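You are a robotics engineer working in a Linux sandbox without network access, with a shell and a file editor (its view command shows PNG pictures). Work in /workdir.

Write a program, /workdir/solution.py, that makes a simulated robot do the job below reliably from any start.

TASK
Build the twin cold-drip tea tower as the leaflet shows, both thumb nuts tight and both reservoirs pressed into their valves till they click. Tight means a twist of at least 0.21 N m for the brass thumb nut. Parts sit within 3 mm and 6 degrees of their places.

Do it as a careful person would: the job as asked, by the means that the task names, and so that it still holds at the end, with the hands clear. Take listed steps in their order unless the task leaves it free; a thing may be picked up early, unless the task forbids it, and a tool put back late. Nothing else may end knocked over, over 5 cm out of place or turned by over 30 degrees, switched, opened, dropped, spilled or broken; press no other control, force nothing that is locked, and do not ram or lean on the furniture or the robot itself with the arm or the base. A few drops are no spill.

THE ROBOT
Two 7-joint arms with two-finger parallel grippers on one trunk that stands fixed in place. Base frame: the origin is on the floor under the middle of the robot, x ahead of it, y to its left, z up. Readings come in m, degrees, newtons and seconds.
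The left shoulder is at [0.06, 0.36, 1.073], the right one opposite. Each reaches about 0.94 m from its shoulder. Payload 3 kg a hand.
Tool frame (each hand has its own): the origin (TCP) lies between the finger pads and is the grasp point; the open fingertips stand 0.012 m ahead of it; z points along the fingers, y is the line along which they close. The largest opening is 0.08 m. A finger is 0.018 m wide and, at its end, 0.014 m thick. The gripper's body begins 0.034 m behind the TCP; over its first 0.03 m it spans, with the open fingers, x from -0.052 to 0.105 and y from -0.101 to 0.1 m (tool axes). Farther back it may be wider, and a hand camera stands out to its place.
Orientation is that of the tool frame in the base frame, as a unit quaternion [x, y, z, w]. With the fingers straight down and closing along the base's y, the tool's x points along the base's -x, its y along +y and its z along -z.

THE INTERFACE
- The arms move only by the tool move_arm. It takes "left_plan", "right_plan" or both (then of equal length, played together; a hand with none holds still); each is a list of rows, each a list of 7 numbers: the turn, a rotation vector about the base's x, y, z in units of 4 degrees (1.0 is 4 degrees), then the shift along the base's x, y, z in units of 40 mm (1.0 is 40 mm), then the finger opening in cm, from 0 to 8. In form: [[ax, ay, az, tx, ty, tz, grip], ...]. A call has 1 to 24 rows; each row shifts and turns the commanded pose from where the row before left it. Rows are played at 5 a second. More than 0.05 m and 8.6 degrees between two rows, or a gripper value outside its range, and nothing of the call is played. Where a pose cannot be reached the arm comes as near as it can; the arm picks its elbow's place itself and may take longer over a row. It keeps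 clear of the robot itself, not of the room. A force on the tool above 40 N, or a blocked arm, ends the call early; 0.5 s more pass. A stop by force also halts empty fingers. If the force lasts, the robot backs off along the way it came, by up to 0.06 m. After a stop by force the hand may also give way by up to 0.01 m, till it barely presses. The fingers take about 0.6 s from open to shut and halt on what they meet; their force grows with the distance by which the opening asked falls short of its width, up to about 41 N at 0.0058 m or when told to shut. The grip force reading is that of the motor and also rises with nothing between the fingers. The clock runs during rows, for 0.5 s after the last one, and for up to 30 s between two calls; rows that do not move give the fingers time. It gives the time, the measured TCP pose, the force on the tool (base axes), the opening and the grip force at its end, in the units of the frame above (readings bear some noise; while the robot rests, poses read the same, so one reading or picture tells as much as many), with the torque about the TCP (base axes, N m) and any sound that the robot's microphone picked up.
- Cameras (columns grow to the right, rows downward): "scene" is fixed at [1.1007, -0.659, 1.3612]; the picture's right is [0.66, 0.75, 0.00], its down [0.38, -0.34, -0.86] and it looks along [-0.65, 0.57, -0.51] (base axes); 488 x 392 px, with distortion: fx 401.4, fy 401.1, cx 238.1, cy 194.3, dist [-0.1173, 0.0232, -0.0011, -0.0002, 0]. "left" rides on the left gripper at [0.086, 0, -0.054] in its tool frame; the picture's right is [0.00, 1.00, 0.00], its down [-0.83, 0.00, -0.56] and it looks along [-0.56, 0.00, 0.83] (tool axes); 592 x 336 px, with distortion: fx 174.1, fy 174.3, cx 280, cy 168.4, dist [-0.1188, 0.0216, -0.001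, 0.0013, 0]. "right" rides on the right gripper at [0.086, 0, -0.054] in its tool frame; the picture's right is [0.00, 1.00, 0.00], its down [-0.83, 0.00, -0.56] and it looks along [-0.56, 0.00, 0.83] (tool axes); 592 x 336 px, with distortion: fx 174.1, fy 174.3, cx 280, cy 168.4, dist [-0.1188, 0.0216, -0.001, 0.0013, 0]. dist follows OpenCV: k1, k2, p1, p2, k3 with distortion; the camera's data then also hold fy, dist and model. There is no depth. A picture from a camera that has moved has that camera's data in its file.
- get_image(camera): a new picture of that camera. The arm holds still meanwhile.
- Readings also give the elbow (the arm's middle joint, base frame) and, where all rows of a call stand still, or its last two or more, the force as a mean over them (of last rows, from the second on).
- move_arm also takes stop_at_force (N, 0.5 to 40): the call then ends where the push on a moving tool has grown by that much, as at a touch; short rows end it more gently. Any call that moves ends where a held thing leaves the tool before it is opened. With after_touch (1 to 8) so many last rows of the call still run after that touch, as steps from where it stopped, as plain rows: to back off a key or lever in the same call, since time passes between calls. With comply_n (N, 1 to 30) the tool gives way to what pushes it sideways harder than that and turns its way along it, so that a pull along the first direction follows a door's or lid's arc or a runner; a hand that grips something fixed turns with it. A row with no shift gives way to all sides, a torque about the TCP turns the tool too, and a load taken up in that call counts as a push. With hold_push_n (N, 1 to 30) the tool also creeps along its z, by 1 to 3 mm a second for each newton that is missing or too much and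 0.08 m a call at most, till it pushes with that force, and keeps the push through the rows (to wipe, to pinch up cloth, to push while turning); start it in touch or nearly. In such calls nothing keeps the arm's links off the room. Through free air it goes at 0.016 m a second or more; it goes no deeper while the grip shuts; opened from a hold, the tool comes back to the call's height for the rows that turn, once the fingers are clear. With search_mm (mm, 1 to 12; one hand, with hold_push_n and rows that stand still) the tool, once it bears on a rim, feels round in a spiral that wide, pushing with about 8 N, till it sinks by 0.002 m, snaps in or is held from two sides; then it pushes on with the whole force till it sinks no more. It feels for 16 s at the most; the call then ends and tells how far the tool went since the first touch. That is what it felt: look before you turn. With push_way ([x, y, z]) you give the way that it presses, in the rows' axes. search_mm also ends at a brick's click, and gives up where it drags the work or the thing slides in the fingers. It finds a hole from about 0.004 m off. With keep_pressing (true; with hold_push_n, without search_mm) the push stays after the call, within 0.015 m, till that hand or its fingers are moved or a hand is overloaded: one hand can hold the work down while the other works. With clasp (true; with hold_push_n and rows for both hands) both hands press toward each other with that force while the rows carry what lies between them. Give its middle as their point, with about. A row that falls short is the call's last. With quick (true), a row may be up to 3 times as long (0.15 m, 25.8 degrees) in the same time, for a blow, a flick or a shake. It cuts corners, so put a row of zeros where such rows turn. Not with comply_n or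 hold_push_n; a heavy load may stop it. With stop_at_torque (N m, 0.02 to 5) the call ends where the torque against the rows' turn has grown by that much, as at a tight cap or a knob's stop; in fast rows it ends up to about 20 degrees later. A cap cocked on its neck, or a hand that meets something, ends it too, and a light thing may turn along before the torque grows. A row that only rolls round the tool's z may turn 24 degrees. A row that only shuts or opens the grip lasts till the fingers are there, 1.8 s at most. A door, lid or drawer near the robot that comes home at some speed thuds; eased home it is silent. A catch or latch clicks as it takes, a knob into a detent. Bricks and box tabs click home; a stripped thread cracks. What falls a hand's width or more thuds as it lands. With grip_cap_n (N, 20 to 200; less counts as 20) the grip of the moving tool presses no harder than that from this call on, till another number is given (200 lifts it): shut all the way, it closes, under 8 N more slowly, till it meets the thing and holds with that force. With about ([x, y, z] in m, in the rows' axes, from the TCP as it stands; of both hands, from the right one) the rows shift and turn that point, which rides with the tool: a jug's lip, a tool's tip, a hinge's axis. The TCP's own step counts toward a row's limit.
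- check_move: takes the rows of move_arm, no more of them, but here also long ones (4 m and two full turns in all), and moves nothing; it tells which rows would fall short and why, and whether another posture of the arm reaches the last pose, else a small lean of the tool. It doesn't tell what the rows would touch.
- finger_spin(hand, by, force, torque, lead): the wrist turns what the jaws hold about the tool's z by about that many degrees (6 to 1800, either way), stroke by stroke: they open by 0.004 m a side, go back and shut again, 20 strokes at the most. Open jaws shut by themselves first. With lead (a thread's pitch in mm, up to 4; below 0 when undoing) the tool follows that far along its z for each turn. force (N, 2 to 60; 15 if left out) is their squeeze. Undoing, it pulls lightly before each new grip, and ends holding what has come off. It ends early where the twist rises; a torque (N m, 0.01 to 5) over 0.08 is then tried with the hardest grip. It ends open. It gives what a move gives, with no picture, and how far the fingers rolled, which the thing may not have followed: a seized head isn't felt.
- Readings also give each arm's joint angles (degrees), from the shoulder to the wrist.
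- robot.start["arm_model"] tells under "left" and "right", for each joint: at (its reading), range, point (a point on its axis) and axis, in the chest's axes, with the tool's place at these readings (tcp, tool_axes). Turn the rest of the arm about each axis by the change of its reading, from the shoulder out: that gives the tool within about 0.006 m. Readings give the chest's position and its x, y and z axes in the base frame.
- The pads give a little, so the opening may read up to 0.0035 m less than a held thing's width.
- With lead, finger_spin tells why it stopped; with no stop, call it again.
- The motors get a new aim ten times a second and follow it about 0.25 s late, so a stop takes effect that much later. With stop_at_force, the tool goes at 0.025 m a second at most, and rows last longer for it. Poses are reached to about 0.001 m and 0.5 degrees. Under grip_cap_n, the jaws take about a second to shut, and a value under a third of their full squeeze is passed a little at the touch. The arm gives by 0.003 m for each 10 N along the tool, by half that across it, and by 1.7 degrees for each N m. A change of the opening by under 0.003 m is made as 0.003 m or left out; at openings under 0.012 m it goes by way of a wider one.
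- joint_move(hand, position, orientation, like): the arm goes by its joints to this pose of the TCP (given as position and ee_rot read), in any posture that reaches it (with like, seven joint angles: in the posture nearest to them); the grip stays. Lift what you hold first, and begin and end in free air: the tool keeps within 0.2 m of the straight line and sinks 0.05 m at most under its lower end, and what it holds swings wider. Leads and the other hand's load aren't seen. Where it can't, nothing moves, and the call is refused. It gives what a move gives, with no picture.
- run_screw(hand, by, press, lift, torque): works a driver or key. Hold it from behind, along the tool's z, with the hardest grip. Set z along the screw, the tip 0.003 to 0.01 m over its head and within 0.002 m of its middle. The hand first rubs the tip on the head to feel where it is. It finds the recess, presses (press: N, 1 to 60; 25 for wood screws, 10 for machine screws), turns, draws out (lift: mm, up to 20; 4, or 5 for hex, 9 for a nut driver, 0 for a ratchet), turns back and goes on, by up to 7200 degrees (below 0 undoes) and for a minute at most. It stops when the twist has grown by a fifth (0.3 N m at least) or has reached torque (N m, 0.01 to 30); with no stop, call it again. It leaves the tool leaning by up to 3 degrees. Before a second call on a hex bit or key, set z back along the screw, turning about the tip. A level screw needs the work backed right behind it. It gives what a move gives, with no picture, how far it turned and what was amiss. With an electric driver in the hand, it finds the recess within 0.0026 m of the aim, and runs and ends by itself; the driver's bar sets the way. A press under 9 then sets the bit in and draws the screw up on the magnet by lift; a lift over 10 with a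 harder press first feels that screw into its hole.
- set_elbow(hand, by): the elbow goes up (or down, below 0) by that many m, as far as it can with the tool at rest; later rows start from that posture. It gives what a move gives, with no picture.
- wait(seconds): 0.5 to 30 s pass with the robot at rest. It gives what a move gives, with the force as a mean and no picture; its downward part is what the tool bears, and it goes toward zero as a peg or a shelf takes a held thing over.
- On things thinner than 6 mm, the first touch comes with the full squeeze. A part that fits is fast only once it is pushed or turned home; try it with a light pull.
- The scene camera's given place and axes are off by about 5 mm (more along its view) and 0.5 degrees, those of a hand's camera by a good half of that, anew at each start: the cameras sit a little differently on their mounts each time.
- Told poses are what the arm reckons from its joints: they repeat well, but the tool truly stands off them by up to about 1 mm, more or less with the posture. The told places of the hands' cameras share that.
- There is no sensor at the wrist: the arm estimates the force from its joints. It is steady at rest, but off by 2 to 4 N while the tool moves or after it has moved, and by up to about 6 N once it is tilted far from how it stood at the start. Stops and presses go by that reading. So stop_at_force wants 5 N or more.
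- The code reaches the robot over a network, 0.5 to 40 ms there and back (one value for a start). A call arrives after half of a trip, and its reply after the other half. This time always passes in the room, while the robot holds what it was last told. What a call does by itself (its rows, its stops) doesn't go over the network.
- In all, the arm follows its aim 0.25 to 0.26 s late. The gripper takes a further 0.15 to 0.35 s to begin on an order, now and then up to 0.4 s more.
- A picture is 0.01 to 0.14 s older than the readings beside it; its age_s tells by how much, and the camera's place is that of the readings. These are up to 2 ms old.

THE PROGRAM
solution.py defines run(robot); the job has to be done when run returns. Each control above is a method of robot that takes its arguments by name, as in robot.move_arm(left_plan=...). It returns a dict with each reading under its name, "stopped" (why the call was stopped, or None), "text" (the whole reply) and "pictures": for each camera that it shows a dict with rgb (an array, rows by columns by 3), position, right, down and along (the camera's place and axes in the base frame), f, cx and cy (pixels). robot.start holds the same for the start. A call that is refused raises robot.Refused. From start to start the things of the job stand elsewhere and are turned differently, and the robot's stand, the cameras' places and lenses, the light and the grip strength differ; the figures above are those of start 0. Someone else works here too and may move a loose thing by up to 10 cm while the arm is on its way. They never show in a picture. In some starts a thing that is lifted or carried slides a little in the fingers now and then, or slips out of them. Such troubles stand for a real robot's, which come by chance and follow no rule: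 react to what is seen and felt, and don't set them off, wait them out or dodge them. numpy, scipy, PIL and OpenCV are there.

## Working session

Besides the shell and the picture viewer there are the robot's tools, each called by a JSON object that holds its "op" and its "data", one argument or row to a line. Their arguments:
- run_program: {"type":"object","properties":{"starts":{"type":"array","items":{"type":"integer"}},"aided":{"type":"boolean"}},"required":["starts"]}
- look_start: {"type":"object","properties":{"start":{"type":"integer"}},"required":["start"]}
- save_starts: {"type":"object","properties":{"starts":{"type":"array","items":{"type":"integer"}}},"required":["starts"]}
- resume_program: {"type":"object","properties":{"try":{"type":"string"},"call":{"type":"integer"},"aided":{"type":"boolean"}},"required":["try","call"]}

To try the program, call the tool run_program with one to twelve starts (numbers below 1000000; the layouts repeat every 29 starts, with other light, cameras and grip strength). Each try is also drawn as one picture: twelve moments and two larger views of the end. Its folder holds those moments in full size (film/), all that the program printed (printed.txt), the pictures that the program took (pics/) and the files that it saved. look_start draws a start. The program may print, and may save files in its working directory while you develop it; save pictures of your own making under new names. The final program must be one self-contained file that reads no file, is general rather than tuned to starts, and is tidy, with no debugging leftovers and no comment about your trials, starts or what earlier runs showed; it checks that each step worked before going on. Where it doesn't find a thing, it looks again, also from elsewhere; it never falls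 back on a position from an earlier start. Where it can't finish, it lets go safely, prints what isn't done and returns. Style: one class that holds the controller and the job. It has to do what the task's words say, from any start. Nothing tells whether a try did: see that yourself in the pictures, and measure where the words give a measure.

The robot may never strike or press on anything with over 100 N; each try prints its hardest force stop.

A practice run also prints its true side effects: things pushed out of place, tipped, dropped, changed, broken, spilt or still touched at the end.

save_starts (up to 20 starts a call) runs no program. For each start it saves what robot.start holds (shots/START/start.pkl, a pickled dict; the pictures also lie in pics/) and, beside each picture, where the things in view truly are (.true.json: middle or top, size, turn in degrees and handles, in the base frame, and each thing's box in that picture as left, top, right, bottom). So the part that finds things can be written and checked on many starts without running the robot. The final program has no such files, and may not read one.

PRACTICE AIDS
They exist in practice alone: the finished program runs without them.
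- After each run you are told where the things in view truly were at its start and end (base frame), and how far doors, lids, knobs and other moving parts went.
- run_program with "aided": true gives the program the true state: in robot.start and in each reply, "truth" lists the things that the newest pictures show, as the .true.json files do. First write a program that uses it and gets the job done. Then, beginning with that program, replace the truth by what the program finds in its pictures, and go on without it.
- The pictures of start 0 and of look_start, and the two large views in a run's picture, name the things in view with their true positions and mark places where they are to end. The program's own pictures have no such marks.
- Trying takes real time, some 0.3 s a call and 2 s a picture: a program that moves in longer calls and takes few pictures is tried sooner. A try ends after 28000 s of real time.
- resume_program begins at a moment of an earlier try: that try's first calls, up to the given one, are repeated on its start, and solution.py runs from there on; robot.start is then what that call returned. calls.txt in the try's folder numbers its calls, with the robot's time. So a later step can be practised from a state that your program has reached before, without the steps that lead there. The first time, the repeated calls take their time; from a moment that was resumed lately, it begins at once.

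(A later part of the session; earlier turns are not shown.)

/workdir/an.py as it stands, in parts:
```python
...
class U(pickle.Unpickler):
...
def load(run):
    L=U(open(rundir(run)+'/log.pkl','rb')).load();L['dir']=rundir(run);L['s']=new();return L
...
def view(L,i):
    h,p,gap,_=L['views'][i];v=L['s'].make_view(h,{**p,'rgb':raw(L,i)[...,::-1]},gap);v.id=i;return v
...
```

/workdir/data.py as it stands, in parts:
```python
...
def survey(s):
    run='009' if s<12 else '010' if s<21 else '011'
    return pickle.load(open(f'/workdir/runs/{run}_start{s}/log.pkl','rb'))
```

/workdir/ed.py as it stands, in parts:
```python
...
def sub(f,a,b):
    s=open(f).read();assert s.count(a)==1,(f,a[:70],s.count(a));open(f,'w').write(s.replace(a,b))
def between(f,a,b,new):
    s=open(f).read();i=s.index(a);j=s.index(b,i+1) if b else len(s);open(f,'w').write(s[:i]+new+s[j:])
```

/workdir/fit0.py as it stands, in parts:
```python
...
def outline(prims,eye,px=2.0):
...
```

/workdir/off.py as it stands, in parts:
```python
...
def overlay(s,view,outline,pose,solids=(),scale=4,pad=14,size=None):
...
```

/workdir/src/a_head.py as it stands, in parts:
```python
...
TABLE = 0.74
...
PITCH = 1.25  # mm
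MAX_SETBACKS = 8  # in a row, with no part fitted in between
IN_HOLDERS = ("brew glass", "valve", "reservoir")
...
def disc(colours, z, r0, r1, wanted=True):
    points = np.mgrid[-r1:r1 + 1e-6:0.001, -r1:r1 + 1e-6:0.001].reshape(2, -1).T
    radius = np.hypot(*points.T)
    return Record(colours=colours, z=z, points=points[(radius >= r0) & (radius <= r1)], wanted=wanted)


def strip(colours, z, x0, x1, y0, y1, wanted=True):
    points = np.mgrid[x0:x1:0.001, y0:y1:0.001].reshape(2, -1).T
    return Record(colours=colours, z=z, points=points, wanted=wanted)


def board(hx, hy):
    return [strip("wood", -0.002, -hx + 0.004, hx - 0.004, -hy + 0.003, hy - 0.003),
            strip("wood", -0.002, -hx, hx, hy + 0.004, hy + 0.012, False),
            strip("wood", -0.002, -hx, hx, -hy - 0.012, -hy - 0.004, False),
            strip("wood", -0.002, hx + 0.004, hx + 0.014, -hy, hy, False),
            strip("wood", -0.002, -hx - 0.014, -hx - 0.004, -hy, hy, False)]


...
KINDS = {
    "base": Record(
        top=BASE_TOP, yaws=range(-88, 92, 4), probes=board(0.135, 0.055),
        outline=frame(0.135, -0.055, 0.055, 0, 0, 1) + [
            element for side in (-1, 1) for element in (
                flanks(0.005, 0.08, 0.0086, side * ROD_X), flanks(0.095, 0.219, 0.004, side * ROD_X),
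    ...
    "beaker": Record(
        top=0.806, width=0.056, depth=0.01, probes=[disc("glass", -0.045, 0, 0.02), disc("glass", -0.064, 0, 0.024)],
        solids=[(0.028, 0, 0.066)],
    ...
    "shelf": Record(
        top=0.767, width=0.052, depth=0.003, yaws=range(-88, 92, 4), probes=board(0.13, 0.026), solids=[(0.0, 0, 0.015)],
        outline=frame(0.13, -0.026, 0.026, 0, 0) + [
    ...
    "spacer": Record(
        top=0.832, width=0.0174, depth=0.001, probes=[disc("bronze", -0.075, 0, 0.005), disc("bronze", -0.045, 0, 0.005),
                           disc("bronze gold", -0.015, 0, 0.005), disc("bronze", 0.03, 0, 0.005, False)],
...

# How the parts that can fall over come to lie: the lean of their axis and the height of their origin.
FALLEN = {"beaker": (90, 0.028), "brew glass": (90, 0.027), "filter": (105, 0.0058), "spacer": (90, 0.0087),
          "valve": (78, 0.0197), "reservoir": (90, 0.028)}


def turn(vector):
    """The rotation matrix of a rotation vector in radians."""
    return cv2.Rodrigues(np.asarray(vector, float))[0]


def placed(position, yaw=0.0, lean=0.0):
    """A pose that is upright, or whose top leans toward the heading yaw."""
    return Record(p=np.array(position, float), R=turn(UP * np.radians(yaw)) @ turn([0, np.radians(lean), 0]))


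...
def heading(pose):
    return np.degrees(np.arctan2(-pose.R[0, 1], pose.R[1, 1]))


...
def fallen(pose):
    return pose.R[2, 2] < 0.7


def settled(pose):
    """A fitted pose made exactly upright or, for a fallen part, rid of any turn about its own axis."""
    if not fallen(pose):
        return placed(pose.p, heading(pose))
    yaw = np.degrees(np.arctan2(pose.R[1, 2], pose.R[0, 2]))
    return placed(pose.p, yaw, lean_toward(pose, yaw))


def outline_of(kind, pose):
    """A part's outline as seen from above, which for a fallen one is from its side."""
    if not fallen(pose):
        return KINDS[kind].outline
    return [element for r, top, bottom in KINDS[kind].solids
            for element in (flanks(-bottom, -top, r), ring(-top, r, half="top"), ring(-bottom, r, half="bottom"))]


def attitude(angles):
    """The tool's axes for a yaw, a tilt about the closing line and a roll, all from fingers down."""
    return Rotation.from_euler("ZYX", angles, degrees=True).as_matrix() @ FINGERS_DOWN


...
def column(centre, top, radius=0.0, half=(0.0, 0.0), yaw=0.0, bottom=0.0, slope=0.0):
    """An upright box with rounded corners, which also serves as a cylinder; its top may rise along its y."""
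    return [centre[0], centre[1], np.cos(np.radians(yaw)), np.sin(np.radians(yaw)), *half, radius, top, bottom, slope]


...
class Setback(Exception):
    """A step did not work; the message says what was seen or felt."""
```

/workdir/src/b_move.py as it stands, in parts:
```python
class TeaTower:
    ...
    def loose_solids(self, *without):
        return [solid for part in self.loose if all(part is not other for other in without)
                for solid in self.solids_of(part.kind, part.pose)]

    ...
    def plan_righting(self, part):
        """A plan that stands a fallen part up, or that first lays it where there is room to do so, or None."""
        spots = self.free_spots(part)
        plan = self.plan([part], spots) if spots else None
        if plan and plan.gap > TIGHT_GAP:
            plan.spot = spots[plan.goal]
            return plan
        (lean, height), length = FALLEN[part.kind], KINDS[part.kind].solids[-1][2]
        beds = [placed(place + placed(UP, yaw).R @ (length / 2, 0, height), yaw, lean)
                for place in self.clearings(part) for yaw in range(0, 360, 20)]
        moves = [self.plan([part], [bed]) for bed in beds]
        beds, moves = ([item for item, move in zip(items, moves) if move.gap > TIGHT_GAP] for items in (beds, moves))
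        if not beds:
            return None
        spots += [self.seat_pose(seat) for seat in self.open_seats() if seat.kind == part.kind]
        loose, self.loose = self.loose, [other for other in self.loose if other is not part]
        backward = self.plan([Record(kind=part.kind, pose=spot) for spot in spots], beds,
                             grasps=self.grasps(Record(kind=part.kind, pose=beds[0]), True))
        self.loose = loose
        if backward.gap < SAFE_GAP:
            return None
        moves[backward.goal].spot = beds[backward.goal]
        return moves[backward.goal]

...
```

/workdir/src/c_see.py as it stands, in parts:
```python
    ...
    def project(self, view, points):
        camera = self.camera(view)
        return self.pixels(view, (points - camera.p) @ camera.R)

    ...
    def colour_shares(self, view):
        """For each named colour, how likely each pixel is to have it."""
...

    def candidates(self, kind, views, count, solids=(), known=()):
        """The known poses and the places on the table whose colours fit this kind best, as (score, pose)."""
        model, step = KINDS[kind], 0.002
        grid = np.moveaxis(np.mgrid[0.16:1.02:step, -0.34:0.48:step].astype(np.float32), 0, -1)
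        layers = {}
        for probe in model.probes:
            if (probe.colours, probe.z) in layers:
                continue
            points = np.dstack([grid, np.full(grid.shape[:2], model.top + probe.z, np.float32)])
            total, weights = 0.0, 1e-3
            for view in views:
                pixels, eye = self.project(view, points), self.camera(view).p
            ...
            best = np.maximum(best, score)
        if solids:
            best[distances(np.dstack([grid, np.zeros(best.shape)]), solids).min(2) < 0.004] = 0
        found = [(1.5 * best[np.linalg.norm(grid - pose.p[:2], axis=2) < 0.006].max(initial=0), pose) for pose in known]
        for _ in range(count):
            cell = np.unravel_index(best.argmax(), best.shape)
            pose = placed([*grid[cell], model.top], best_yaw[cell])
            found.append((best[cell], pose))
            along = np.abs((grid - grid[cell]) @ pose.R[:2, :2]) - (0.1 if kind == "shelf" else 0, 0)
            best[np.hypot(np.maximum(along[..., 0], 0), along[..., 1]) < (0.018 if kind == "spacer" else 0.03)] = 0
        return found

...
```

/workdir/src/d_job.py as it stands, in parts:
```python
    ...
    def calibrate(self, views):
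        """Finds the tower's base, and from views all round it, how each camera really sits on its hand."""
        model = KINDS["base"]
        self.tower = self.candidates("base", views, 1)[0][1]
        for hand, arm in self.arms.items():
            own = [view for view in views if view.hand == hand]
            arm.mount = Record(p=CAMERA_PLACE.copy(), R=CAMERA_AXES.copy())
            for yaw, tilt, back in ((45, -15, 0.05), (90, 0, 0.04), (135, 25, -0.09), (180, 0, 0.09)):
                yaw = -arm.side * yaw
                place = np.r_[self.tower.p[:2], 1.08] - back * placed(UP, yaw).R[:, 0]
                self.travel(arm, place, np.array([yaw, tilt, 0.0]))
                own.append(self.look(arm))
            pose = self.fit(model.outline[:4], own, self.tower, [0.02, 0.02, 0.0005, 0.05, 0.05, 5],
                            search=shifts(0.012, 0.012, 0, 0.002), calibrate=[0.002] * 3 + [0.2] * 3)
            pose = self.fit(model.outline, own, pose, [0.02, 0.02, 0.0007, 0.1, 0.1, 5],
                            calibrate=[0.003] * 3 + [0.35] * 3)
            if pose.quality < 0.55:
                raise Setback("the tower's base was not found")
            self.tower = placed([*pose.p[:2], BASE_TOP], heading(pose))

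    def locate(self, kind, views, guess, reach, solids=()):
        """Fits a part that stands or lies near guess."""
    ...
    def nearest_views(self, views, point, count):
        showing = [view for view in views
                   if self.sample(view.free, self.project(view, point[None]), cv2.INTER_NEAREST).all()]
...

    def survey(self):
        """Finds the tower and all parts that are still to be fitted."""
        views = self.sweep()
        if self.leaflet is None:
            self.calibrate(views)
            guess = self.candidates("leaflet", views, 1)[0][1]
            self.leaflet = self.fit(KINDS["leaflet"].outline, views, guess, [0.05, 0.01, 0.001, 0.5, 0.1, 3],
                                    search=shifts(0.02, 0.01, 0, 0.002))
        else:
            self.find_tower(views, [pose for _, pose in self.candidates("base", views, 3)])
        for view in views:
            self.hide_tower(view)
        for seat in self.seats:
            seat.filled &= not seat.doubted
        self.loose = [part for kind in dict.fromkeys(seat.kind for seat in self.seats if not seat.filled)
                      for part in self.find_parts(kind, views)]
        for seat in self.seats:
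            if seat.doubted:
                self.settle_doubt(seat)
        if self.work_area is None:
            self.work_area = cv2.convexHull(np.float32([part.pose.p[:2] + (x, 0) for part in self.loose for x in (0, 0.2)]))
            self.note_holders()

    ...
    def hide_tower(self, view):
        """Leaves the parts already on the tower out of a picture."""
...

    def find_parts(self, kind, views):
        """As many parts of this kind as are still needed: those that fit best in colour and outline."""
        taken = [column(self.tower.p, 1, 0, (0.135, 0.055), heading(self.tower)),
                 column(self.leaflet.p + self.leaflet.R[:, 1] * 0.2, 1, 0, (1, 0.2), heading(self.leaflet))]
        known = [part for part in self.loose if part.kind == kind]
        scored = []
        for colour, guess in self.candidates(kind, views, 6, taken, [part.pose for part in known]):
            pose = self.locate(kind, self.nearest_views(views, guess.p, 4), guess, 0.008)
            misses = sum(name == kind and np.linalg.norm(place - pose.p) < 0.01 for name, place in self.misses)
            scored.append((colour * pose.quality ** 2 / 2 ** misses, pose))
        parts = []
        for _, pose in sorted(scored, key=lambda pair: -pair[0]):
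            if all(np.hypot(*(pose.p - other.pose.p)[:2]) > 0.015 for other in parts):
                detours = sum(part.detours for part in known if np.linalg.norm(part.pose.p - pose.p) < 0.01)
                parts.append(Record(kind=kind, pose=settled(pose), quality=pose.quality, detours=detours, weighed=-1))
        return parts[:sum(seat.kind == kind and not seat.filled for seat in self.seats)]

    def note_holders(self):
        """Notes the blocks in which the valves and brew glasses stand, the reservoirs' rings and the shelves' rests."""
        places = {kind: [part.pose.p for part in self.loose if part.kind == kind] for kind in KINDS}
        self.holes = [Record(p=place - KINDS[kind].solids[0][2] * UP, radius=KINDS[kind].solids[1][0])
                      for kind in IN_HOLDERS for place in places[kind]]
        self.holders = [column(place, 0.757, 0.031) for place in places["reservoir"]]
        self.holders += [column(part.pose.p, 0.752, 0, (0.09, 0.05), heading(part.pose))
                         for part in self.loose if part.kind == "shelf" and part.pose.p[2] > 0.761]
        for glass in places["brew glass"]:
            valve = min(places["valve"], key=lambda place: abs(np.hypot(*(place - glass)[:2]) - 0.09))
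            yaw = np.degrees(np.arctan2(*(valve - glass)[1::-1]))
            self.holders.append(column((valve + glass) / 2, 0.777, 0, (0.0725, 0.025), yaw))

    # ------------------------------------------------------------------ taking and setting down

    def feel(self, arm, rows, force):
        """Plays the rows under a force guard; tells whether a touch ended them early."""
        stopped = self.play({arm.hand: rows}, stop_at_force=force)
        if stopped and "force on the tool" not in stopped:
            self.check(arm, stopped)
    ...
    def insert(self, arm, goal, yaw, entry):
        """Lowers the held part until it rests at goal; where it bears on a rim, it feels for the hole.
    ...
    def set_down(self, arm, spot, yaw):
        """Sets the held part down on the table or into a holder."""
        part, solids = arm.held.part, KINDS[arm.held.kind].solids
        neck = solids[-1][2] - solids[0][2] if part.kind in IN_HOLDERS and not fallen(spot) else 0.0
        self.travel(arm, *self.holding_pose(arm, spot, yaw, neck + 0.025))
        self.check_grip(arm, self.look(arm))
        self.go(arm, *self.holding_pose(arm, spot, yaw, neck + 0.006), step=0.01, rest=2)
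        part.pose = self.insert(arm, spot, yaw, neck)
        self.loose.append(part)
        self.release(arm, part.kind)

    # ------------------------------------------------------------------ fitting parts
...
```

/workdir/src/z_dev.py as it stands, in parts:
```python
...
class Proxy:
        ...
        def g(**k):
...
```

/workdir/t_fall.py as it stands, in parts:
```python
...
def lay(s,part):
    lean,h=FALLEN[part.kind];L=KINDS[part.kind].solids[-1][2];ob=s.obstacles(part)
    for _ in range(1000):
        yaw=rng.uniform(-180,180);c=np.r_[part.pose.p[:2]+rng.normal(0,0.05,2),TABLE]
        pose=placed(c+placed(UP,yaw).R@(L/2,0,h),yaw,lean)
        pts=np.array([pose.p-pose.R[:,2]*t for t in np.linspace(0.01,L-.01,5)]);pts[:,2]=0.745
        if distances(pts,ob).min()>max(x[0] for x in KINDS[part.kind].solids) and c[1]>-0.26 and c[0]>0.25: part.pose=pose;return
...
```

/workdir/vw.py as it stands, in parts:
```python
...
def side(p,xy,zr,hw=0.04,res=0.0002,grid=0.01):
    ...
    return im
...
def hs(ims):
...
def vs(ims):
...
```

```bash
cd /workdir; cp -r src src_v5; cat > /tmp/e1.py <<'EOF'
from ed import *
sub(A,'''          "valve": (78, 0.0197), "reservoir": (90, 0.028)}
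''','''          "valve": (67, 0.0197), "reservoir": (90, 0.028)}
''')
EOF
cat ed.py; python - <<'EOF'
import sys;sys.path.insert(0,'/workdir')
from an import *
for r in ('023_start63','023_start37'):
    L=load(r);ids=sorted(L['views'])[-20:]
    T={}
    for i in ids:
        for t in L['views'][i][3] or []:
            if t.get('tilt',0)>10: T[(t['name'],*np.round(t['centre'],2))]=t
    print(r,ids)
    for t in T.values(): print(t)
EOF
```

```text
A,B,C,D,Z=('/workdir/src/'+n for n in('a_head.py','b_move.py','c_see.py','d_job.py','z_dev.py'))
def sub(f,a,b):
    s=open(f).read();assert s.count(a)==1,(f,a[:70],s.count(a));open(f,'w').write(s.replace(a,b))
def between(f,a,b,new):
    s=open(f).read();i=s.index(a);j=s.index(b,i+1) if b else len(s);open(f,'w').write(s[:i]+new+s[j:])
023_start63 [96, 97, 99, 100, 102, 103, 105, 106, 108, 109, 113, 114, 116, 117, 119, 120, 122, 123, 125, 126]
{'name': 'brass spacer', 'centre': [0.858, 0.139, 0.749], 'size': [0.018, 0.017, 0.092], 'yaw': -71.0, 'tilt': 90, 'foot_top_z': [0.737, 0.76]}
{'name': 'black drip valve', 'centre': [0.868, 0.223, 0.754], 'size': [0.034, 0.034, 0.043], 'yaw': -174.0, 'tilt': 67, 'foot_top_z': [0.725, 0.782]}
{'name': 'amber brew glass', 'centre': [0.862, 0.044, 0.767], 'size': [0.054, 0.054, 0.082], 'yaw': 44.0, 'tilt': 90, 'foot_top_z': [0.731, 0.802]}
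023_start37 [124, 125, 127, 128, 130, 131, 133, 134, 136, 137, 141, 142, 144, 145, 147, 148, 150, 151, 153, 154]
{'name': 'white filter', 'centre': [0.844, -0.165, 0.754], 'size': [0.045, 0.045, 0.064], 'yaw': 66.0, 'tilt': 106, 'foot_top_z': [0.724, 0.785]}
{'name': 'brass spacer', 'centre': [0.341, -0.001, 0.749], 'size': [0.018, 0.017, 0.092], 'yaw': 11.0, 'tilt': 90, 'foot_top_z': [0.74, 0.757]}
{'name': 'amber brew glass', 'centre': [0.798, 0.07, 0.767], 'size': [0.054, 0.054, 0.082], 'yaw': -113.0, 'tilt': 90, 'foot_top_z': [0.736, 0.798]}
```

```bash
cd /workdir; cat > /tmp/e1.py <<'EOF'
import sys;sys.path.insert(0,'/workdir')
from ed import *
between(A,'# How the parts that can fall over','def turn(','''# How the parts that can fall over come to lie: the lean of their axis, the height of their origin, their colours.
FALLEN = {"beaker": (90, 0.028, "glass"), "brew glass": (90, 0.027, "amber bronze"), "filter": (106, 0.0058, "white"),
          "spacer": (90, 0.0087, "bronze gold"), "valve": (67, 0.0218, "black"), "reservoir": (90, 0.028, "blue")}


''')
sub(B,'(lean, height), length = FALLEN[part.kind]','(lean, height, _), length = FALLEN[part.kind]')
sub(B,'''        self.loose.append(part)
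        raise Setback(f"the {part.kind} slipped''','''        self.loose.append(part)
        self.misses.append((part.kind, arm.p))
        raise Setback(f"the {part.kind} slipped''')
sub(C,'''    def candidates(self, kind, views, count, solids=(), known=()):
        """The known poses and the places on the table whose colours fit this kind best, as (score, pose)."""
        model, step = KINDS[kind], 0.002
''','''    def candidates(self, model, views, count, solids=(), known=()):
        """The known poses and the places on the table whose colours fit the model best, as (score, pose)."""
        step = 0.002
''')
sub(C,'''            along = np.abs((grid - grid[cell]) @ pose.R[:2, :2]) - (0.1 if kind == "shelf" else 0, 0)
            best[np.hypot(np.maximum(along[..., 0], 0), along[..., 1]) < (0.018 if kind == "spacer" else 0.03)] = 0
''','''            half_length, radius = getattr(model, "room", (0.0, 0.03))
            along, across = np.abs((grid - grid[cell]) @ pose.R[:2, :2]).transpose(2, 0, 1)
            best[np.hypot(np.maximum(along - half_length, 0), across) < radius] = 0
''')
sub(A,'yaws=range(-88, 92, 4), probes=board(0.13, 0.026), solids=[(0.0, 0, 0.015)],','yaws=range(-88, 92, 4), room=(0.1, 0.03),\n        probes=board(0.13, 0.026), solids=[(0.0, 0, 0.015)],')
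sub(A,'top=0.832, width=0.0174, depth=0.001, probes','top=0.832, width=0.0174, depth=0.001, room=(0.0, 0.018), probes')
s=open(D).read().replace('self.candidates("base",','self.candidates(KINDS["base"],').replace('self.candidates("leaflet",','self.candidates(KINDS["leaflet"],');open(D,'w').write(s)
between(D,'    def find_parts(','    def note_holders','''    def find_parts(self, kind, views):
        """As many parts of this kind as are still needed: those that fit best in colour and outline."""
        taken = [column(self.tower.p, 1, 0, (0.135, 0.055), heading(self.tower)),
                 column(self.leaflet.p + self.leaflet.R[:, 1] * 0.2, 1, 0, (1, 0.2), heading(self.leaflet))]
        known = [part for part in self.loose if part.kind == kind]
        upright = [part.pose for part in known if not fallen(part.pose)]
        found = [(colour, self.locate(kind, self.nearest_views(views, guess.p, 4), guess, 0.008))
                 for colour, guess in self.candidates(KINDS[kind], views, 6, taken, upright)]
        missed = [place for name, place in self.misses if name == kind]
        if missed and kind in FALLEN:
            found += self.find_fallen(kind, views, taken)
        found.sort(key=lambda pair: -pair[0] * pair[1].quality ** 2
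                   / 2 ** sum(np.linalg.norm(place - pair[1].p) < 0.01 for place in missed))
        parts = []
        for _, pose in found:
            if all(np.hypot(*(middle_of(kind, pose) - middle_of(kind, other.pose))[:2]) > 0.015 for other in parts):
                detours = sum(part.detours for part in known if np.linalg.norm(part.pose.p - pose.p) < 0.01)
                parts.append(Record(kind=kind, pose=settled(pose), quality=pose.quality, detours=detours, weighed=-1))
        return parts[:sum(seat.kind == kind and not seat.filled for seat in self.seats)]

    def find_fallen(self, kind, views, taken):
        """Where a part of this kind may lie on its side, as (colour score, fitted pose)."""
        (lean, height, colours), (radius, top, bottom) = FALLEN[kind], max(KINDS[kind].solids)
        depth, half = (top + bottom) / 2, max(0.45 * (bottom - top), 0.003)
        model = Record(top=TABLE + height - depth * np.cos(np.radians(lean)), yaws=range(0, 180, 10),
                       room=(half / 2, 0.03), probes=[strip(colours, 0, -half, half, -0.7 * radius, 0.7 * radius)])
        found = []
        for colour, middle in self.candidates(model, views, 4, taken):
            near, turns = self.nearest_views(views, middle.p, 4), range(0, 360, 180 if half > 2 * radius else 15)
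            guesses = [placed(middle.p, heading(middle) + yaw, lean) for yaw in turns]
            fits = [self.locate(kind, near, Record(p=guess.p + depth * guess.R[:, 2], R=guess.R), 0.008)
                    for guess in guesses]
            found.append((colour, max(fits, key=lambda pose: pose.quality)))
        return found

''')
sub(A,'def attitude(','''def middle_of(kind, pose):
    return pose.p - pose.R[:, 2] * KINDS[kind].solids[-1][2] / 2


def attitude(''')
EOF
python /tmp/e1.py; sed -i 's/lean,h=FALLEN/lean,h,_=FALLEN/' t_fall.py
cat > t_ff.py <<'EOF'
from an import *
NAMES={'beaker':'glass beaker','shelf':'tower shelf','brew glass':'amber brew glass','filter':'white filter','spacer':'brass spacer','nut':'brass thumb nut','valve':'black drip valve','reservoir':'blue reservoir','lid':'wooden lid'}
def scene(r,ids,st=None):
    L=load(r);s=L['s'];looks={l['id']:l for l in L['log'] if l['what']=='look'}
    for i in ids: s.arms[L['views'][i][0]].mount=looks[i]['mount']
    S=U(open(sorted(glob.glob(L['dir']+'/state*'))[-1],'rb')).load()['vars']
    s.leaflet=S['leaflet'];s.tower=looks[ids[-1]]['tower'];s.seats=looks[ids[-1]]['seats'];s.loose=looks[ids[-1]]['loose'];s.holders=S['holders']
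    V=[view(L,i) for i in ids];T={}
    for v in V: s.hide_tower(v)
    for i in ids:
        for t in L['views'][i][3] or []: T[(t['name'],*np.round(t['centre'],3))]=t
    return L,s,V,list(T.values())
def sweeps(r):
    L=load(r);ids=[l['id'] for l in L['log'] if l['what']=='look' and l['by'] in('<listcomp>','sweep')];return [ids[i:i+10] for i in range(0,len(ids),10)]
def match(k,p,T):
    c=[(np.linalg.norm(middle_of(k,p)-t['centre'])*1e3,t['tilt']) for t in T if t['name']==NAMES[k]]
    return 'd%.0f t%d'%min(c) if c else '-'
if __name__=='__main__':
    r=sys.argv[1];ids=sweeps(r)[int(sys.argv[2])];L,s,V,T=scene(r,ids);ims=[]
    taken=[column(s.tower.p,1,0,(0.135,0.055),heading(s.tower)),column(s.leaflet.p+s.leaflet.R[:,1]*0.2,1,0,(1,0.2),heading(s.leaflet))]
    for k in sys.argv[3:] or FALLEN:
        t0=time.time()
        up=[(c,s.locate(k,s.nearest_views(V,g.p,4),g,0.008)) for c,g in s.candidates(KINDS[k],V,6,taken)];t1=time.time()
        fa=s.find_fallen(k,V,taken)
        print(k,'T %.1f %.1f'%(t1-t0,time.time()-t1))
        for c,p in sorted(up+fa,key=lambda x:-x[0]*x[1].quality**2)[:7]:
            print('   %s (%4.0f,%4.0f) c%.2f q%.2f n%3d s%.3f'%('LY' if fallen(p) else 'up',*middle_of(k,p)[:2]*1e3,c,p.quality,p.support,c*p.quality**2),match(k,p,T))
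        p=max(fa,key=lambda x:x[0]*x[1].quality**2)[1]
        ims.append(vs([overlay(s,v,outline_of(k,p),p,size=220) for v in s.nearest_views(V,p.p,3)]))
    cv2.imwrite('v/ff%s.png'%r[-2:],hs(ims))
EOF
export OMP_NUM_THREADS=1; python t_ff.py 023_start63 -1 > /tmp/a 2>&1 & python t_ff.py 023_start37 -1 >/tmp/b 2>&1; wait; cat /tmp/a; echo; cat /tmp/b
```

```text
beaker T 2.3 3.4
   up ( 763,-192) c0.60 q0.60 n195 s0.212 d2 t0
   up ( 331,-228) c0.24 q0.57 n194 s0.078 d1 t0
   LY ( 764,-199) c0.71 q0.30 n 83 s0.064 d8 t0
   LY ( 337,-228) c0.43 q0.36 n 82 s0.055 d8 t0
   LY ( 777,-184) c0.38 q0.30 n 67 s0.033 d15 t0
   LY ( 724,-217) c0.35 q0.27 n 63 s0.026 d49 t0
   up ( 779,-219) c0.20 q0.20 n 69 s0.008 d30 t0
brew glass T 0.7 4.2
   LY ( 848,  54) c0.63 q0.42 n135 s0.114 d17 t90
   LY ( 860,  44) c0.44 q0.50 n154 s0.110 d2 t90
   LY ( 572,  43) c0.50 q0.35 n126 s0.061 d25 t0
   LY ( 816, -10) c0.51 q0.33 n117 s0.055 d71 t90
   up ( 556,  41) c0.14 q0.52 n203 s0.037 d2 t0
   up ( 815,  57) c0.03 q0.26 n 96 s0.002 d55 t90
   up ( 547,  20) c0.03 q0.23 n101 s0.001 d21 t0
filter T 0.4 4.4
   up ( 850,-132) c0.87 q0.94 n122 s0.769 d1 t0
   up ( 508,-225) c0.81 q0.92 n139 s0.677 d1 t0
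   LY ( 867,-130) c0.87 q0.46 n110 s0.184 d26 t0
   LY ( 525,-232) c0.79 q0.36 n 98 s0.105 d25 t0
   LY ( 786,  68) c0.64 q0.32 n 80 s0.067 d211 t0
   LY ( 336,-239) c0.61 q0.31 n 86 s0.058 d174 t0
   up ( 330,-232) c0.42 q0.26 n 35 s0.028 d178 t0
spacer T 0.7 0.5
   up ( 819, -33) c0.81 q0.82 n146 s0.541 d2 t0
   LY ( 856, 139) c0.77 q0.81 n121 s0.506 d2 t90
   LY ( 826, 127) c0.39 q0.60 n 95 s0.140 d34 t90
   LY ( 852, -10) c0.52 q0.40 n 65 s0.083 d55 t0
   LY ( 844, -61) c0.41 q0.45 n 67 s0.082 d52 t0
   up ( 819, -33) c0.05 q0.81 n144 s0.030 d2 t0
   up ( 833, -24) c0.08 q0.38 n 70 s0.012 d15 t0
valve T 0.3 1.8
   up ( 783,  49) c0.53 q0.95 n127 s0.474 d1 t0
   LY ( 188, 245) c0.92 q0.46 n 35 s0.197 d628 t0
   LY ( 189, 211) c0.91 q0.45 n 40 s0.186 d618 t0
   LY ( 189, 184) c0.92 q0.44 n 28 s0.180 d611 t0
   LY ( 188, 262) c0.95 q0.41 n 41 s0.162 d634 t0
   up ( 186,-334) c0.46 q0.25 n 14 s0.028 d709 t0
   up ( 185,-163) c0.42 q0.21 n 14 s0.019 d635 t0
reservoir T 0.6 3.7
   up ( 753, -96) c0.83 q0.63 n224 s0.325 -
   up ( 346,-113) c0.88 q0.58 n225 s0.302 -
   LY ( 760, -94) c0.82 q0.39 n128 s0.125 -
   LY ( 347,-113) c0.85 q0.35 n120 s0.104 -
   LY ( 768,-137) c0.52 q0.34 n 77 s0.061 -
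   LY ( 379,-105) c0.44 q0.28 n 91 s0.034 -
   up ( 736,-101) c0.33 q0.23 n 92 s0.017 -

beaker T 2.3 3.7
   up ( 621,-216) c0.54 q0.65 n254 s0.232 d2 t0
   LY ( 617,-223) c0.64 q0.33 n 98 s0.070 d8 t0
   LY ( 610,-175) c0.36 q0.31 n 50 s0.035 d45 t0
   up ( 290,-223) c0.12 q0.53 n185 s0.034 d2 t0
   LY ( 289,-219) c0.34 q0.28 n 82 s0.028 d7 t0
   LY ( 625,-235) c0.31 q0.26 n 76 s0.022 d19 t0
   up ( 641,-221) c0.12 q0.24 n 93 s0.007 d19 t0
brew glass T 0.6 3.9
   LY ( 796,  70) c0.58 q0.61 n194 s0.218 d2 t90
   LY ( 788,  72) c0.62 q0.41 n137 s0.107 d10 t90
   LY ( 361, -74) c0.48 q0.34 n114 s0.057 d179 t0
   LY ( 267, 325) c0.46 q0.33 n 62 s0.050 d369 t0
   up ( 497,  38) c0.10 q0.65 n219 s0.041 d1 t0
   up ( 755,  84) c0.03 q0.35 n132 s0.004 d51 t90
   up ( 357,  27) c0.02 q0.24 n 97 s0.001 d141 t0
filter T 0.3 4.1
   up ( 821, -46) c0.78 q0.94 n126 s0.682 d2 t0
   LY ( 341, 352) c0.56 q0.48 n124 s0.131 d626 t0
   LY ( 833, -60) c0.79 q0.40 n105 s0.127 d26 t0
   LY ( 456, 348) c0.53 q0.48 n121 s0.121 d540 t0
   up ( 287,-226) c0.65 q0.36 n 55 s0.085 d561 t106
   LY ( 306,-255) c0.68 q0.29 n 82 s0.055 d546 t106
   up ( 695,  61) c0.30 q0.26 n 38 s0.020 d168 t0
spacer T 0.8 0.5
   up ( 780,-127) c0.56 q0.89 n151 s0.443 d2 t0
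   LY ( 336,  -2) c0.87 q0.59 n118 s0.304 d6 t90
   LY ( 818,-122) c0.52 q0.58 n 96 s0.173 d53 t0
   LY ( 348, -38) c0.42 q0.60 n122 s0.153 d38 t90
   LY ( 763,-228) c0.39 q0.26 n 43 s0.026 d109 t0
   up ( 795,-125) c0.09 q0.39 n 69 s0.014 d13 t0
   up (1000,  43) c0.12 q0.29 n 42 s0.010 d276 t0
valve T 0.3 1.9
   up ( 717,  56) c0.60 q0.93 n128 s0.521 d2 t0
   up ( 408,  55) c0.57 q0.91 n130 s0.471 d1 t0
   LY ( 188, 160) c0.94 q0.59 n 45 s0.329 d245 t0
   LY ( 189, -34) c0.95 q0.56 n 47 s0.297 d238 t0
   LY ( 188,-108) c0.95 q0.53 n 38 s0.267 d275 t0
   LY ( 188, -63) c0.95 q0.41 n 36 s0.159 d251 t0
   up ( 186,-333) c0.54 q0.23 n 14 s0.028 d448 t0
reservoir T 0.5 4.0
   LY ( 770, 154) c0.92 q0.61 n197 s0.340 -
   up ( 719, -88) c0.56 q0.61 n226 s0.211 -
   LY ( 725, -89) c0.70 q0.38 n110 s0.103 -
   LY ( 728, -97) c0.46 q0.39 n127 s0.071 -
   up ( 741, 152) c0.64 q0.25 n 97 s0.040 -
   LY ( 795, 156) c0.43 q0.27 n 89 s0.031 -
   up ( 751, 116) c0.17 q0.28 n109 s0.013 -
```

```bash
cd /workdir; sed -i "s/    for i in ids: s.arms\[L\['views'\]\[i\]\[0\]\].mount=looks\[i\]\['mount'\]/    for i in sorted(looks): s.arms[L['views'][i][0]].mount=looks[i]['mount']/; s/s.tower=looks\[ids\[-1\]\]\['tower'\]/s.tower=looks[ids[-1]]['tower'] or S['tower']/" t_ff.py; export OMP_NUM_THREADS=1; python t_ff.py 023_start63 0 beaker; grep SURVEY runs/02*/printed.txt | cut -c1-420 | head -12
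```

```text
beaker T 2.2 3.1
   up ( 762,-192) c0.58 q0.66 n215 s0.253 d3 t0
   LY ( 763,-193) c0.71 q0.33 n 90 s0.077 d4 t0
   LY ( 786,-196) c0.35 q0.32 n 56 s0.036 d22 t0
   LY ( 774,-182) c0.41 q0.29 n 65 s0.035 d15 t0
   LY ( 723,-216) c0.35 q0.25 n 56 s0.022 d49 t0
   up ( 745,-191) c0.12 q0.26 n 94 s0.008 d20 t0
   up ( 758,-171) c0.16 q0.18 n 70 s0.005 d22 t0
runs/021_start30/printed.txt:SURVEY #35 tower [508.9 -66.6 766. ] 0.07 beak(277,-183) beak(761,-241) shel(611,252) shel(615,166) brew(528,48) brew(638,45) filt(626,-201) filt(372,-202) spac(770,-34) spac(695,-14) nut(450,-153) nut(522,-167) valv(727,51) valv(438,39) rese(746,-145) rese(321,-96) lid(300,122) lid(300,14)
runs/021_start30/printed.txt:SURVEY #307 tower [509.5 -66.5 766. ] 0.22 spac(770,-33) shel(612,252) nut(522,-167) nut(450,-152) valv(727,51) valv(438,39) rese(746,-144) rese(321,-96) lid(300,122) lid(299,13)
runs/021_start32/printed.txt:SURVEY #35 tower [603.4 -80.3 766. ] -5.36 beak(874,63) beak(391,-177) shel(671,269) shel(674,182) brew(699,37) brew(602,45) filt(707,-222) filt(562,-189) spac(884,-14) spac(800,-25) nut(639,-205) nut(884,-154) valv(787,48) valv(512,53) rese(803,-129) rese(400,-64) lid(389,30) lid(485,169)
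runs/021_start32/printed.txt:SURVEY #174 tower [604.2 -79.9 766. ] -5.54 brew(602,46) brew(697,37) filt(707,-222) filt(562,-189) spac(884,-14) spac(800,-25) shel(671,268) nut(639,-205) nut(884,-154) valv(787,47) valv(511,53) rese(400,-64) rese(804,-130) lid(389,30) lid(485,169)
runs/021_start32/printed.txt:SURVEY #504 tower [601.5 -77.3 766. ] -6.72 shel(667,264) nut(639,-205) nut(400,-179) valv(511,52) valv(787,47) rese(700,38) rese(399,-64) lid(389,30) lid(484,169)
runs/021_start32/printed.txt:SURVEY #577 tower [601.8 -77.5 766. ] -6.4 shel(668,267) nut(639,-205) nut(400,-179) valv(511,52) valv(787,47) rese(400,-64) rese(701,39) lid(389,30) lid(485,169)
runs/021_start32/printed.txt:SURVEY #605 tower [601.8 -77.2 766. ] -6.41 shel(673,274) nut(639,-205) nut(400,-179) valv(511,53) valv(787,47) rese(700,38) rese(400,-64) lid(389,30) lid(485,169)
runs/021_start36/printed.txt:SURVEY #35 tower [518.4 -54.8 766. ] -2.68 beak(317,-197) beak(788,-95) shel(576,253) shel(849,94) brew(616,65) brew(513,58) filt(652,-206) filt(497,-187) spac(741,-24) spac(694,-16) nut(569,-192) nut(804,-190) valv(705,58) valv(424,66) rese(301,-90) rese(706,-106) lid(324,67) lid(384,188)
runs/021_start36/printed.txt:SURVEY #84 tower [518.5 -54.4 766. ] -2.7 beak(874,-112) shel(576,253) shel(849,94) brew(513,57) brew(615,65) filt(652,-206) filt(497,-187) spac(742,-23) spac(694,-16) nut(569,-192) nut(804,-190) valv(705,58) valv(424,66) rese(301,-90) rese(708,-106) lid(324,66) lid(384,188)
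runs/021_start36/printed.txt:SURVEY #116 tower [518.5 -54.8 766. ] -2.73 beak(959,-149) shel(576,253) shel(849,94) brew(513,57) brew(615,64) filt(652,-207) filt(497,-187) spac(741,-24) spac(694,-16) nut(569,-192) nut(804,-190) valv(424,66) valv(705,58) rese(301,-90) rese(708,-106) lid(324,66) lid(385,188)
runs/021_start36/printed.txt:SURVEY #133 tower [518.6 -54.6 766. ] -2.73 beak(955,-159) shel(576,253) shel(849,94) brew(616,65) brew(513,58) filt(497,-187) filt(652,-206) spac(741,-23) spac(694,-16) nut(569,-192) nut(804,-190) valv(705,58) valv(424,66) rese(302,-90) rese(708,-106) lid(324,67) lid(384,188)
runs/021_start36/printed.txt:SURVEY #150 tower [518.6 -54.5 766. ] -2.72 beak(953,-167) shel(576,253) shel(848,94) brew(513,57) brew(616,65) filt(652,-206) filt(497,-187) spac(741,-23) spac(694,-16) nut(569,-192) nut(804,-190) valv(705,58) valv(424,66) rese(301,-90) rese(708,-106) lid(324,66) lid(385,188)
```

```bash
cd /workdir; cat > /tmp/b1.py <<'EOF'
import sys;sys.path.insert(0,'/workdir')
from t_ff import *
r='023_start63';ids=sweeps(r)[0];L,s,V,T=scene(r,ids)
P=np.array([0.331,-0.228,0.77]);ims=[]
for v in V:
    px=s.project(v,P[None])[0]
    if not(0<px[0]<592 and 0<px[1]<336): continue
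    sh=s.colour_shares(v)['glass'].astype(np.float32)
    x,y=px.astype(int);sl=(slice(max(0,y-40),y+40),slice(max(0,x-40),x+40))
    im=v.image[...,::-1].astype(np.uint8).copy();im[v.free==0]//=2
    ims.append(vs([cv2.resize(im[sl],None,fx=3,fy=3),cv2.resize(np.dstack([sh*255]*3).astype(np.uint8)[sl],None,fx=3,fy=3)]))
    print(v.id,v.hand,px)
cv2.imwrite('v/a.png',hs(ims))
taken=[column(s.tower.p,1,0,(0.135,0.055),heading(s.tower)),column(s.leaflet.p+s.leaflet.R[:,1]*0.2,1,0,(1,0.2),heading(s.leaflet))]
for c,g in s.candidates(KINDS['beaker'],V,12,taken): print(c,g.p)
print([ (x.kind,x.filled) for x in s.seats][:3])
EOF
python /tmp/b1.py; grep -n "SURVEY" runs/023_start63/printed.txt | cut -c1-200
```

```text
2 left [118.63 147.47]
3 right [251.48 145.62]
5 left [70.63 55.16]
6 right [244.18  41.42]
0.5829960107803345 [ 0.76 -0.2   0.81]
0.23198647797107697 [ 0.79 -0.2   0.81]
0.15694154798984528 [ 0.77 -0.22  0.81]
0.15576714277267456 [ 0.76 -0.17  0.81]
0.1224014163017273 [ 0.73 -0.18  0.81]
0.09216272830963135 [ 0.74 -0.22  0.81]
0.08587135374546051 [ 0.71 -0.08  0.81]
0.08410492539405823 [ 0.34 -0.23  0.81]
0.0713997632265091 [0.56 0.2  0.81]
0.06489934772253036 [ 0.48 -0.02  0.81]
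0.05648993328213692 [ 0.31 -0.24  0.81]
0.053544092923402786 [ 0.79 -0.17  0.81]
[('beaker', False), ('beaker', False), ('shelf', False)]
6:SURVEY #33 tower [554.4 -96.  766. ] 10.71 beak(762,-192|0.66) beak(783,-202|0.14) shel(669,233|0.97) shel(658,147|0.98) brew(694,51|0.55) brew(556,42|0.48) filt(850,-132|0.92) filt(507,-225|0.91) s
```

View /workdir/v/a.png

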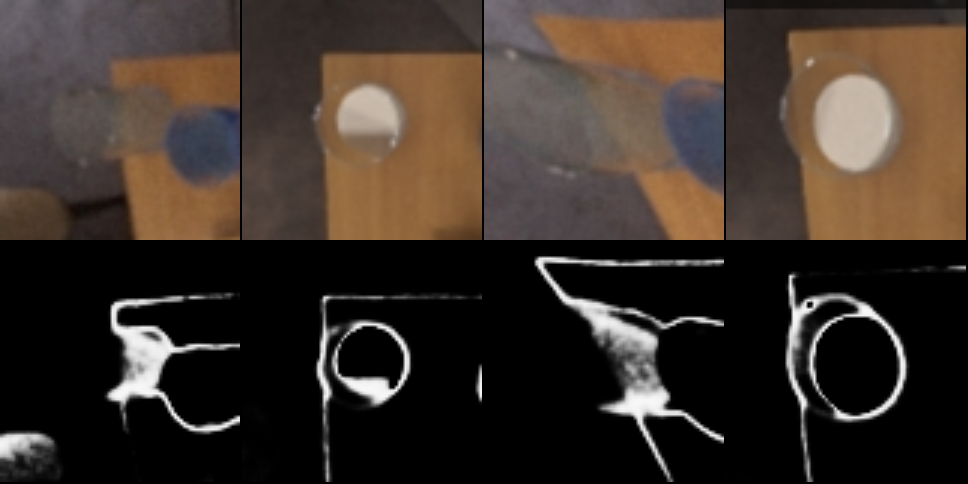

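```bash
cd /workdir; cat data.py truth.py; cat > /tmp/e2.py <<'EOF'
import sys;sys.path.insert(0,'/workdir')
from ed import *
sub(A,'''top=0.806, width=0.056, depth=0.01, probes=[disc("glass", -0.045, 0, 0.02), disc("glass", -0.064, 0, 0.024)],''',
'''top=0.806, width=0.056, depth=0.01, room=(0.0, 0.04),
        probes=[disc("glass white", -0.045, 0, 0.02), disc("glass white", -0.064, 0, 0.024)],''')
between(D,'''        self.loose = [part for kind in dict.fromkeys''','''        for seat in self.seats:
            if seat.doubted:
                self.settle''','''        known, self.loose = self.loose, []
        for kind in dict.fromkeys(seat.kind for seat in reversed(self.seats) if not seat.filled):
            self.loose += self.find_parts(kind, views, [part.pose for part in known if part.kind == kind])
        for part in self.loose:
            if part.kind in FALLEN and part.quality < PLAIN and known:
                self.find_fallen(part, views)
            part.detours = sum(other.detours for other in known if np.linalg.norm(other.pose.p - part.pose.p) < 0.01)
''')
between(D,'    def find_parts(','    def note_holders','''    def explained(self):
        """The places that the tower, the leaflet and the parts plainly seen take up."""
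        return [column(self.tower.p, 1, 0, (0.135, 0.055), heading(self.tower)),
                column(self.leaflet.p + self.leaflet.R[:, 1] * 0.2, 1, 0, (1, 0.2), heading(self.leaflet))
                ] + self.loose_solids(*(part for part in self.loose if part.quality < PLAIN))

    def sighting(self, kind, views, guess, reach):
        """A part fitted near guess; it counts for less where the fingers have sought it in vain."""
        pose = self.locate(kind, self.nearest_views(views, guess.p, 4), guess, reach)
        misses = sum(name == kind and np.linalg.norm(place - pose.p) < 0.01 for name, place in self.misses)
        return Record(kind=kind, pose=settled(pose), quality=pose.quality * 0.75 ** misses, detours=0, weighed=-1)

    def find_parts(self, kind, views, known):
        """As many upright parts of this kind as are still needed: those that fit best in colour and outline."""
        guesses = self.candidates(KINDS[kind], views, 6, self.explained(), [pose for pose in known if not fallen(pose)])
        found, parts = [(colour, self.sighting(kind, views, guess, 0.008)) for colour, guess in guesses], []
        for _, part in sorted(found, key=lambda pair: -pair[0] * pair[1].quality ** 3):
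            if all(np.hypot(*(part.pose.p - other.pose.p)[:2]) > 0.015 for other in parts):
                parts.append(part)
        return parts[:sum(seat.kind == kind and not seat.filled for seat in self.seats)]

    def find_fallen(self, part, views):
        """Gives a faintly seen part a new pose where one of its kind is better seen lying on its side."""
        (lean, height, colours), solids = FALLEN[part.kind], KINDS[part.kind].solids
        radius, top, bottom = max(solids)
        depth, half, beyond = (top + bottom) / 2, max(0.45 * (bottom - top), 0.003), solids[-1][2] * 0.8
        model = Record(top=TABLE + height - depth * np.cos(np.radians(lean)), yaws=range(0, 180, 10), room=(0.0, 0.015),
                       probes=[strip(colours, 0, -half, half, -0.7 * radius, 0.7 * radius),
                               disc(colours, 0, beyond, beyond + 0.003, False)])
        found = []
        for colour, middle in self.candidates(model, views, 4, self.explained() + self.holders):
            for yaw in range(0, 360, 180 if half > 2 * radius else 15):
                guess = placed(middle.p, heading(middle) + yaw, lean)
                guess.p += depth * guess.R[:, 2]
                found.append((colour, self.sighting(part.kind, views, guess, 0.008)))
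        best = max(found, key=lambda pair: pair[0] * pair[1].quality ** 3)[1]
        if best.quality > part.quality:
            part.pose, part.quality = best.pose, best.quality

''')
between(A,'def middle_of(','def attitude(','')
sub(A,'MAX_SETBACKS =','PLAIN = 0.5  # a part is plainly seen when this share of its outline lies on edges\nMAX_SETBACKS =')
sub(B,"        self.misses.append((part.kind, arm.p))\n","")
EOF
python /tmp/e2.py
cat > t_ff.py <<'EOF'
from an import *
NAMES={'beaker':'glass beaker','shelf':'tower shelf','brew glass':'amber brew glass','filter':'white filter','spacer':'brass spacer','nut':'brass thumb nut','valve':'black drip valve','reservoir':'blue reservoir','lid':'wooden lid'}
def middle_of(kind,pose): return pose.p-pose.R[:,2]*KINDS[kind].solids[-1][2]/2
def scene(r,ids):
    L=load(r);s=L['s'];looks={l['id']:l for l in L['log'] if l['what']=='look'}
    for i in sorted(looks): s.arms[L['views'][i][0]].mount=looks[i]['mount']
    S=U(open(sorted(glob.glob(L['dir']+'/state*'))[-1],'rb')).load()['vars'];l=looks[ids[-1]]
    s.leaflet=S['leaflet'];s.tower=l['tower'] or [x['tower'] for x in looks.values() if x['tower'] is not None][-1];s.seats=l['seats'];s.loose=l['loose']
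    for x in s.seats: x.doubted=False
    if s.loose: s.holders=S['holders'];s.work_area=S['work_area']
    V=[view(L,i) for i in ids];T={}
    for i in ids:
        for t in L['views'][i][3] or []: T[(t['name'],*np.round(t['centre'],3))]=t
    s.sweep=lambda:V
    return L,s,V,list(T.values())
def sweeps(r):
    L=load(r);ids=[l['id'] for l in L['log'] if l['what']=='look' and l['by'] in('<listcomp>','sweep')];return [ids[i:i+10] for i in range(0,len(ids),10)]
def match(k,p,T):
    c=[(np.linalg.norm(middle_of(k,p)-t['centre'])*1e3,t['tilt']) for t in T if t['name']==NAMES[k]]
    return min(c) if c else (-1,0)
def report(s,T):
    out=[]
    for p in s.loose:
        d,t=match(p.kind,p.pose,T)
        if d>4 or p.quality<0.55 or fallen(p.pose): out.append('%s%s(%.0f,%.0f) q%.2f d%.0f t%d'%(p.kind,'~'*int(fallen(p.pose)),*middle_of(p.kind,p.pose)[:2]*1e3,p.quality,d,t))
    return ' | '.join(out)
if __name__=='__main__':
  for r in sys.argv[1:]:
    for n,ids in enumerate(sweeps(r)):
        L,s,V,T=scene(r,ids);t0=time.time()
        try: s.survey()
        except Setback as e: print(e)
        print(r,n,'T%.0f'%(time.time()-t0),report(s,T),flush=True)
        ims=[vs([overlay(s,v,outline_of(p.kind,p.pose),p.pose,size=220) for v in s.nearest_views(V,p.pose.p,3)]) for p in s.loose if fallen(p.pose)]
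        if ims: cv2.imwrite('v/ff%s.png'%r[-2:],hs(ims))
EOF
export OMP_NUM_THREADS=1; python t_ff.py 023_start63 021_start36 > /tmp/a 2>&1 & python t_ff.py 023_start37 022_start33 >/tmp/b 2>&1; wait; cat /tmp/a; echo; cat /tmp/b
```

```text
import pickle,glob
def survey(s):
    run='009' if s<12 else '010' if s<21 else '011'
    return pickle.load(open(f'/workdir/runs/{run}_start{s}/log.pkl','rb'))
import json
def truth(s):
    T={}
    for c in ['scene','left','right']:
        for t in json.load(open(f'/workdir/shots/{s}/pics/000_{c}.true.json'))['things']:
            T[(t['name'],tuple(t['centre']))]=t
    return list(T.values())
023_start63 0 T12 reservoir(751,-97) q0.47 d-1 t0 | nut(588,-213) q0.92 d93 t0 | brew glass(694,51) q0.55 d1 t0 | brew glass(556,42) q0.48 d3 t0 | beaker(331,-228) q0.50 d1 t0
023_start63 1 T24 reservoir(752,-97) q0.55 d-1 t0 | valve~(868,224) q0.50 d1 t67 | nut(589,-213) q0.89 d93 t0 | spacer~(858,138) q0.86 d3 t90 | brew glass(556,40) q0.52 d1 t0 | brew glass~(860,44) q0.49 d2 t90 | beaker(330,-228) q0.47 d1 t0
023_start63 2 T20 valve~(189,-331) q0.64 d705 t0 | nut(589,-213) q0.88 d93 t0 | spacer~(856,139) q0.81 d2 t90 | brew glass(556,41) q0.52 d2 t0 | brew glass~(860,44) q0.51 d2 t90
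021_start36 0 T11 reservoir(706,-106) q0.55 d-1 t0 | nut(569,-192) q0.89 d235 t0
021_start36 1 T12 nut(569,-192) q0.91 d235 t0
021_start36 2 T15 nut(569,-192) q0.89 d235 t0 | beaker~(965,-156) q0.75 d1 t90
021_start36 3 T15 nut(569,-192) q0.90 d235 t0 | beaker~(964,-155) q0.72 d1 t90
021_start36 4 T17 nut(569,-192) q0.89 d235 t0 | beaker~(964,-155) q0.75 d1 t90
021_start36 5 T15 nut(569,-192) q0.90 d235 t0 | beaker~(964,-155) q0.76 d1 t90
021_start36 6 T15 nut(569,-192) q0.89 d235 t0 | beaker~(964,-156) q0.72 d1 t90
021_start36 7 T15 nut(569,-192) q0.89 d235 t0 | brew glass(513,57) q0.55 d1 t0 | beaker~(964,-156) q0.67 d1 t90
021_start36 8 T14 nut(569,-192) q0.92 d235 t0 | beaker~(965,-155) q0.76 d1 t90

023_start37 0 T11 nut(419,-202) q0.94 d330 t0
023_start37 1 T27 reservoir~(771,153) q0.62 d-1 t0 | nut(419,-202) q0.87 d330 t0 | spacer~(341,-1) q0.73 d1 t90 | filter~(841,-163) q0.72 d4 t106 | brew glass~(796,68) q0.60 d3 t90
023_start37 2 T26 reservoir~(770,154) q0.61 d-1 t0 | nut(419,-202) q0.91 d330 t0 | spacer~(336,-2) q0.59 d6 t90 | filter~(649,324) q0.46 d410 t0 | brew glass~(796,70) q0.61 d2 t90
022_start33 0 T12 reservoir(710,-99) q0.54 d-1 t0 | reservoir(292,-123) q0.51 d-1 t0 | nut(811,-105) q0.86 d239 t0 | brew glass(619,59) q0.52 d2 t0 | beaker(278,-210) q0.44 d3 t0
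022_start33 1 T16 reservoir(710,-99) q0.55 d-1 t0 | nut(810,-105) q0.84 d239 t0 | beaker~(268,-223) q0.49 d15 t0 | beaker~(268,-223) q0.49 d15 t0
022_start33 2 T16 nut(810,-105) q0.82 d239 t0 | brew glass(619,58) q0.50 d2 t0 | beaker(279,-211) q0.50 d2 t0 | beaker~(462,6) q0.43 d56 t0
022_start33 3 T15 reservoir(292,-123) q0.53 d-1 t0 | reservoir(711,-99) q0.52 d-1 t0 | nut(810,-105) q0.87 d239 t0 | beaker~(265,-183) q0.41 d33 t0
Traceback (most recent call last):
  File "/workdir/t_ff.py", line 31, in <module>
    try: s.survey()
         ~~~~~~~~^^
  File "see", line 1100, in survey
  File "see", line 1130, in hide_tower
TypeError: can't multiply sequence by non-int of type 'numpy.bool'
```

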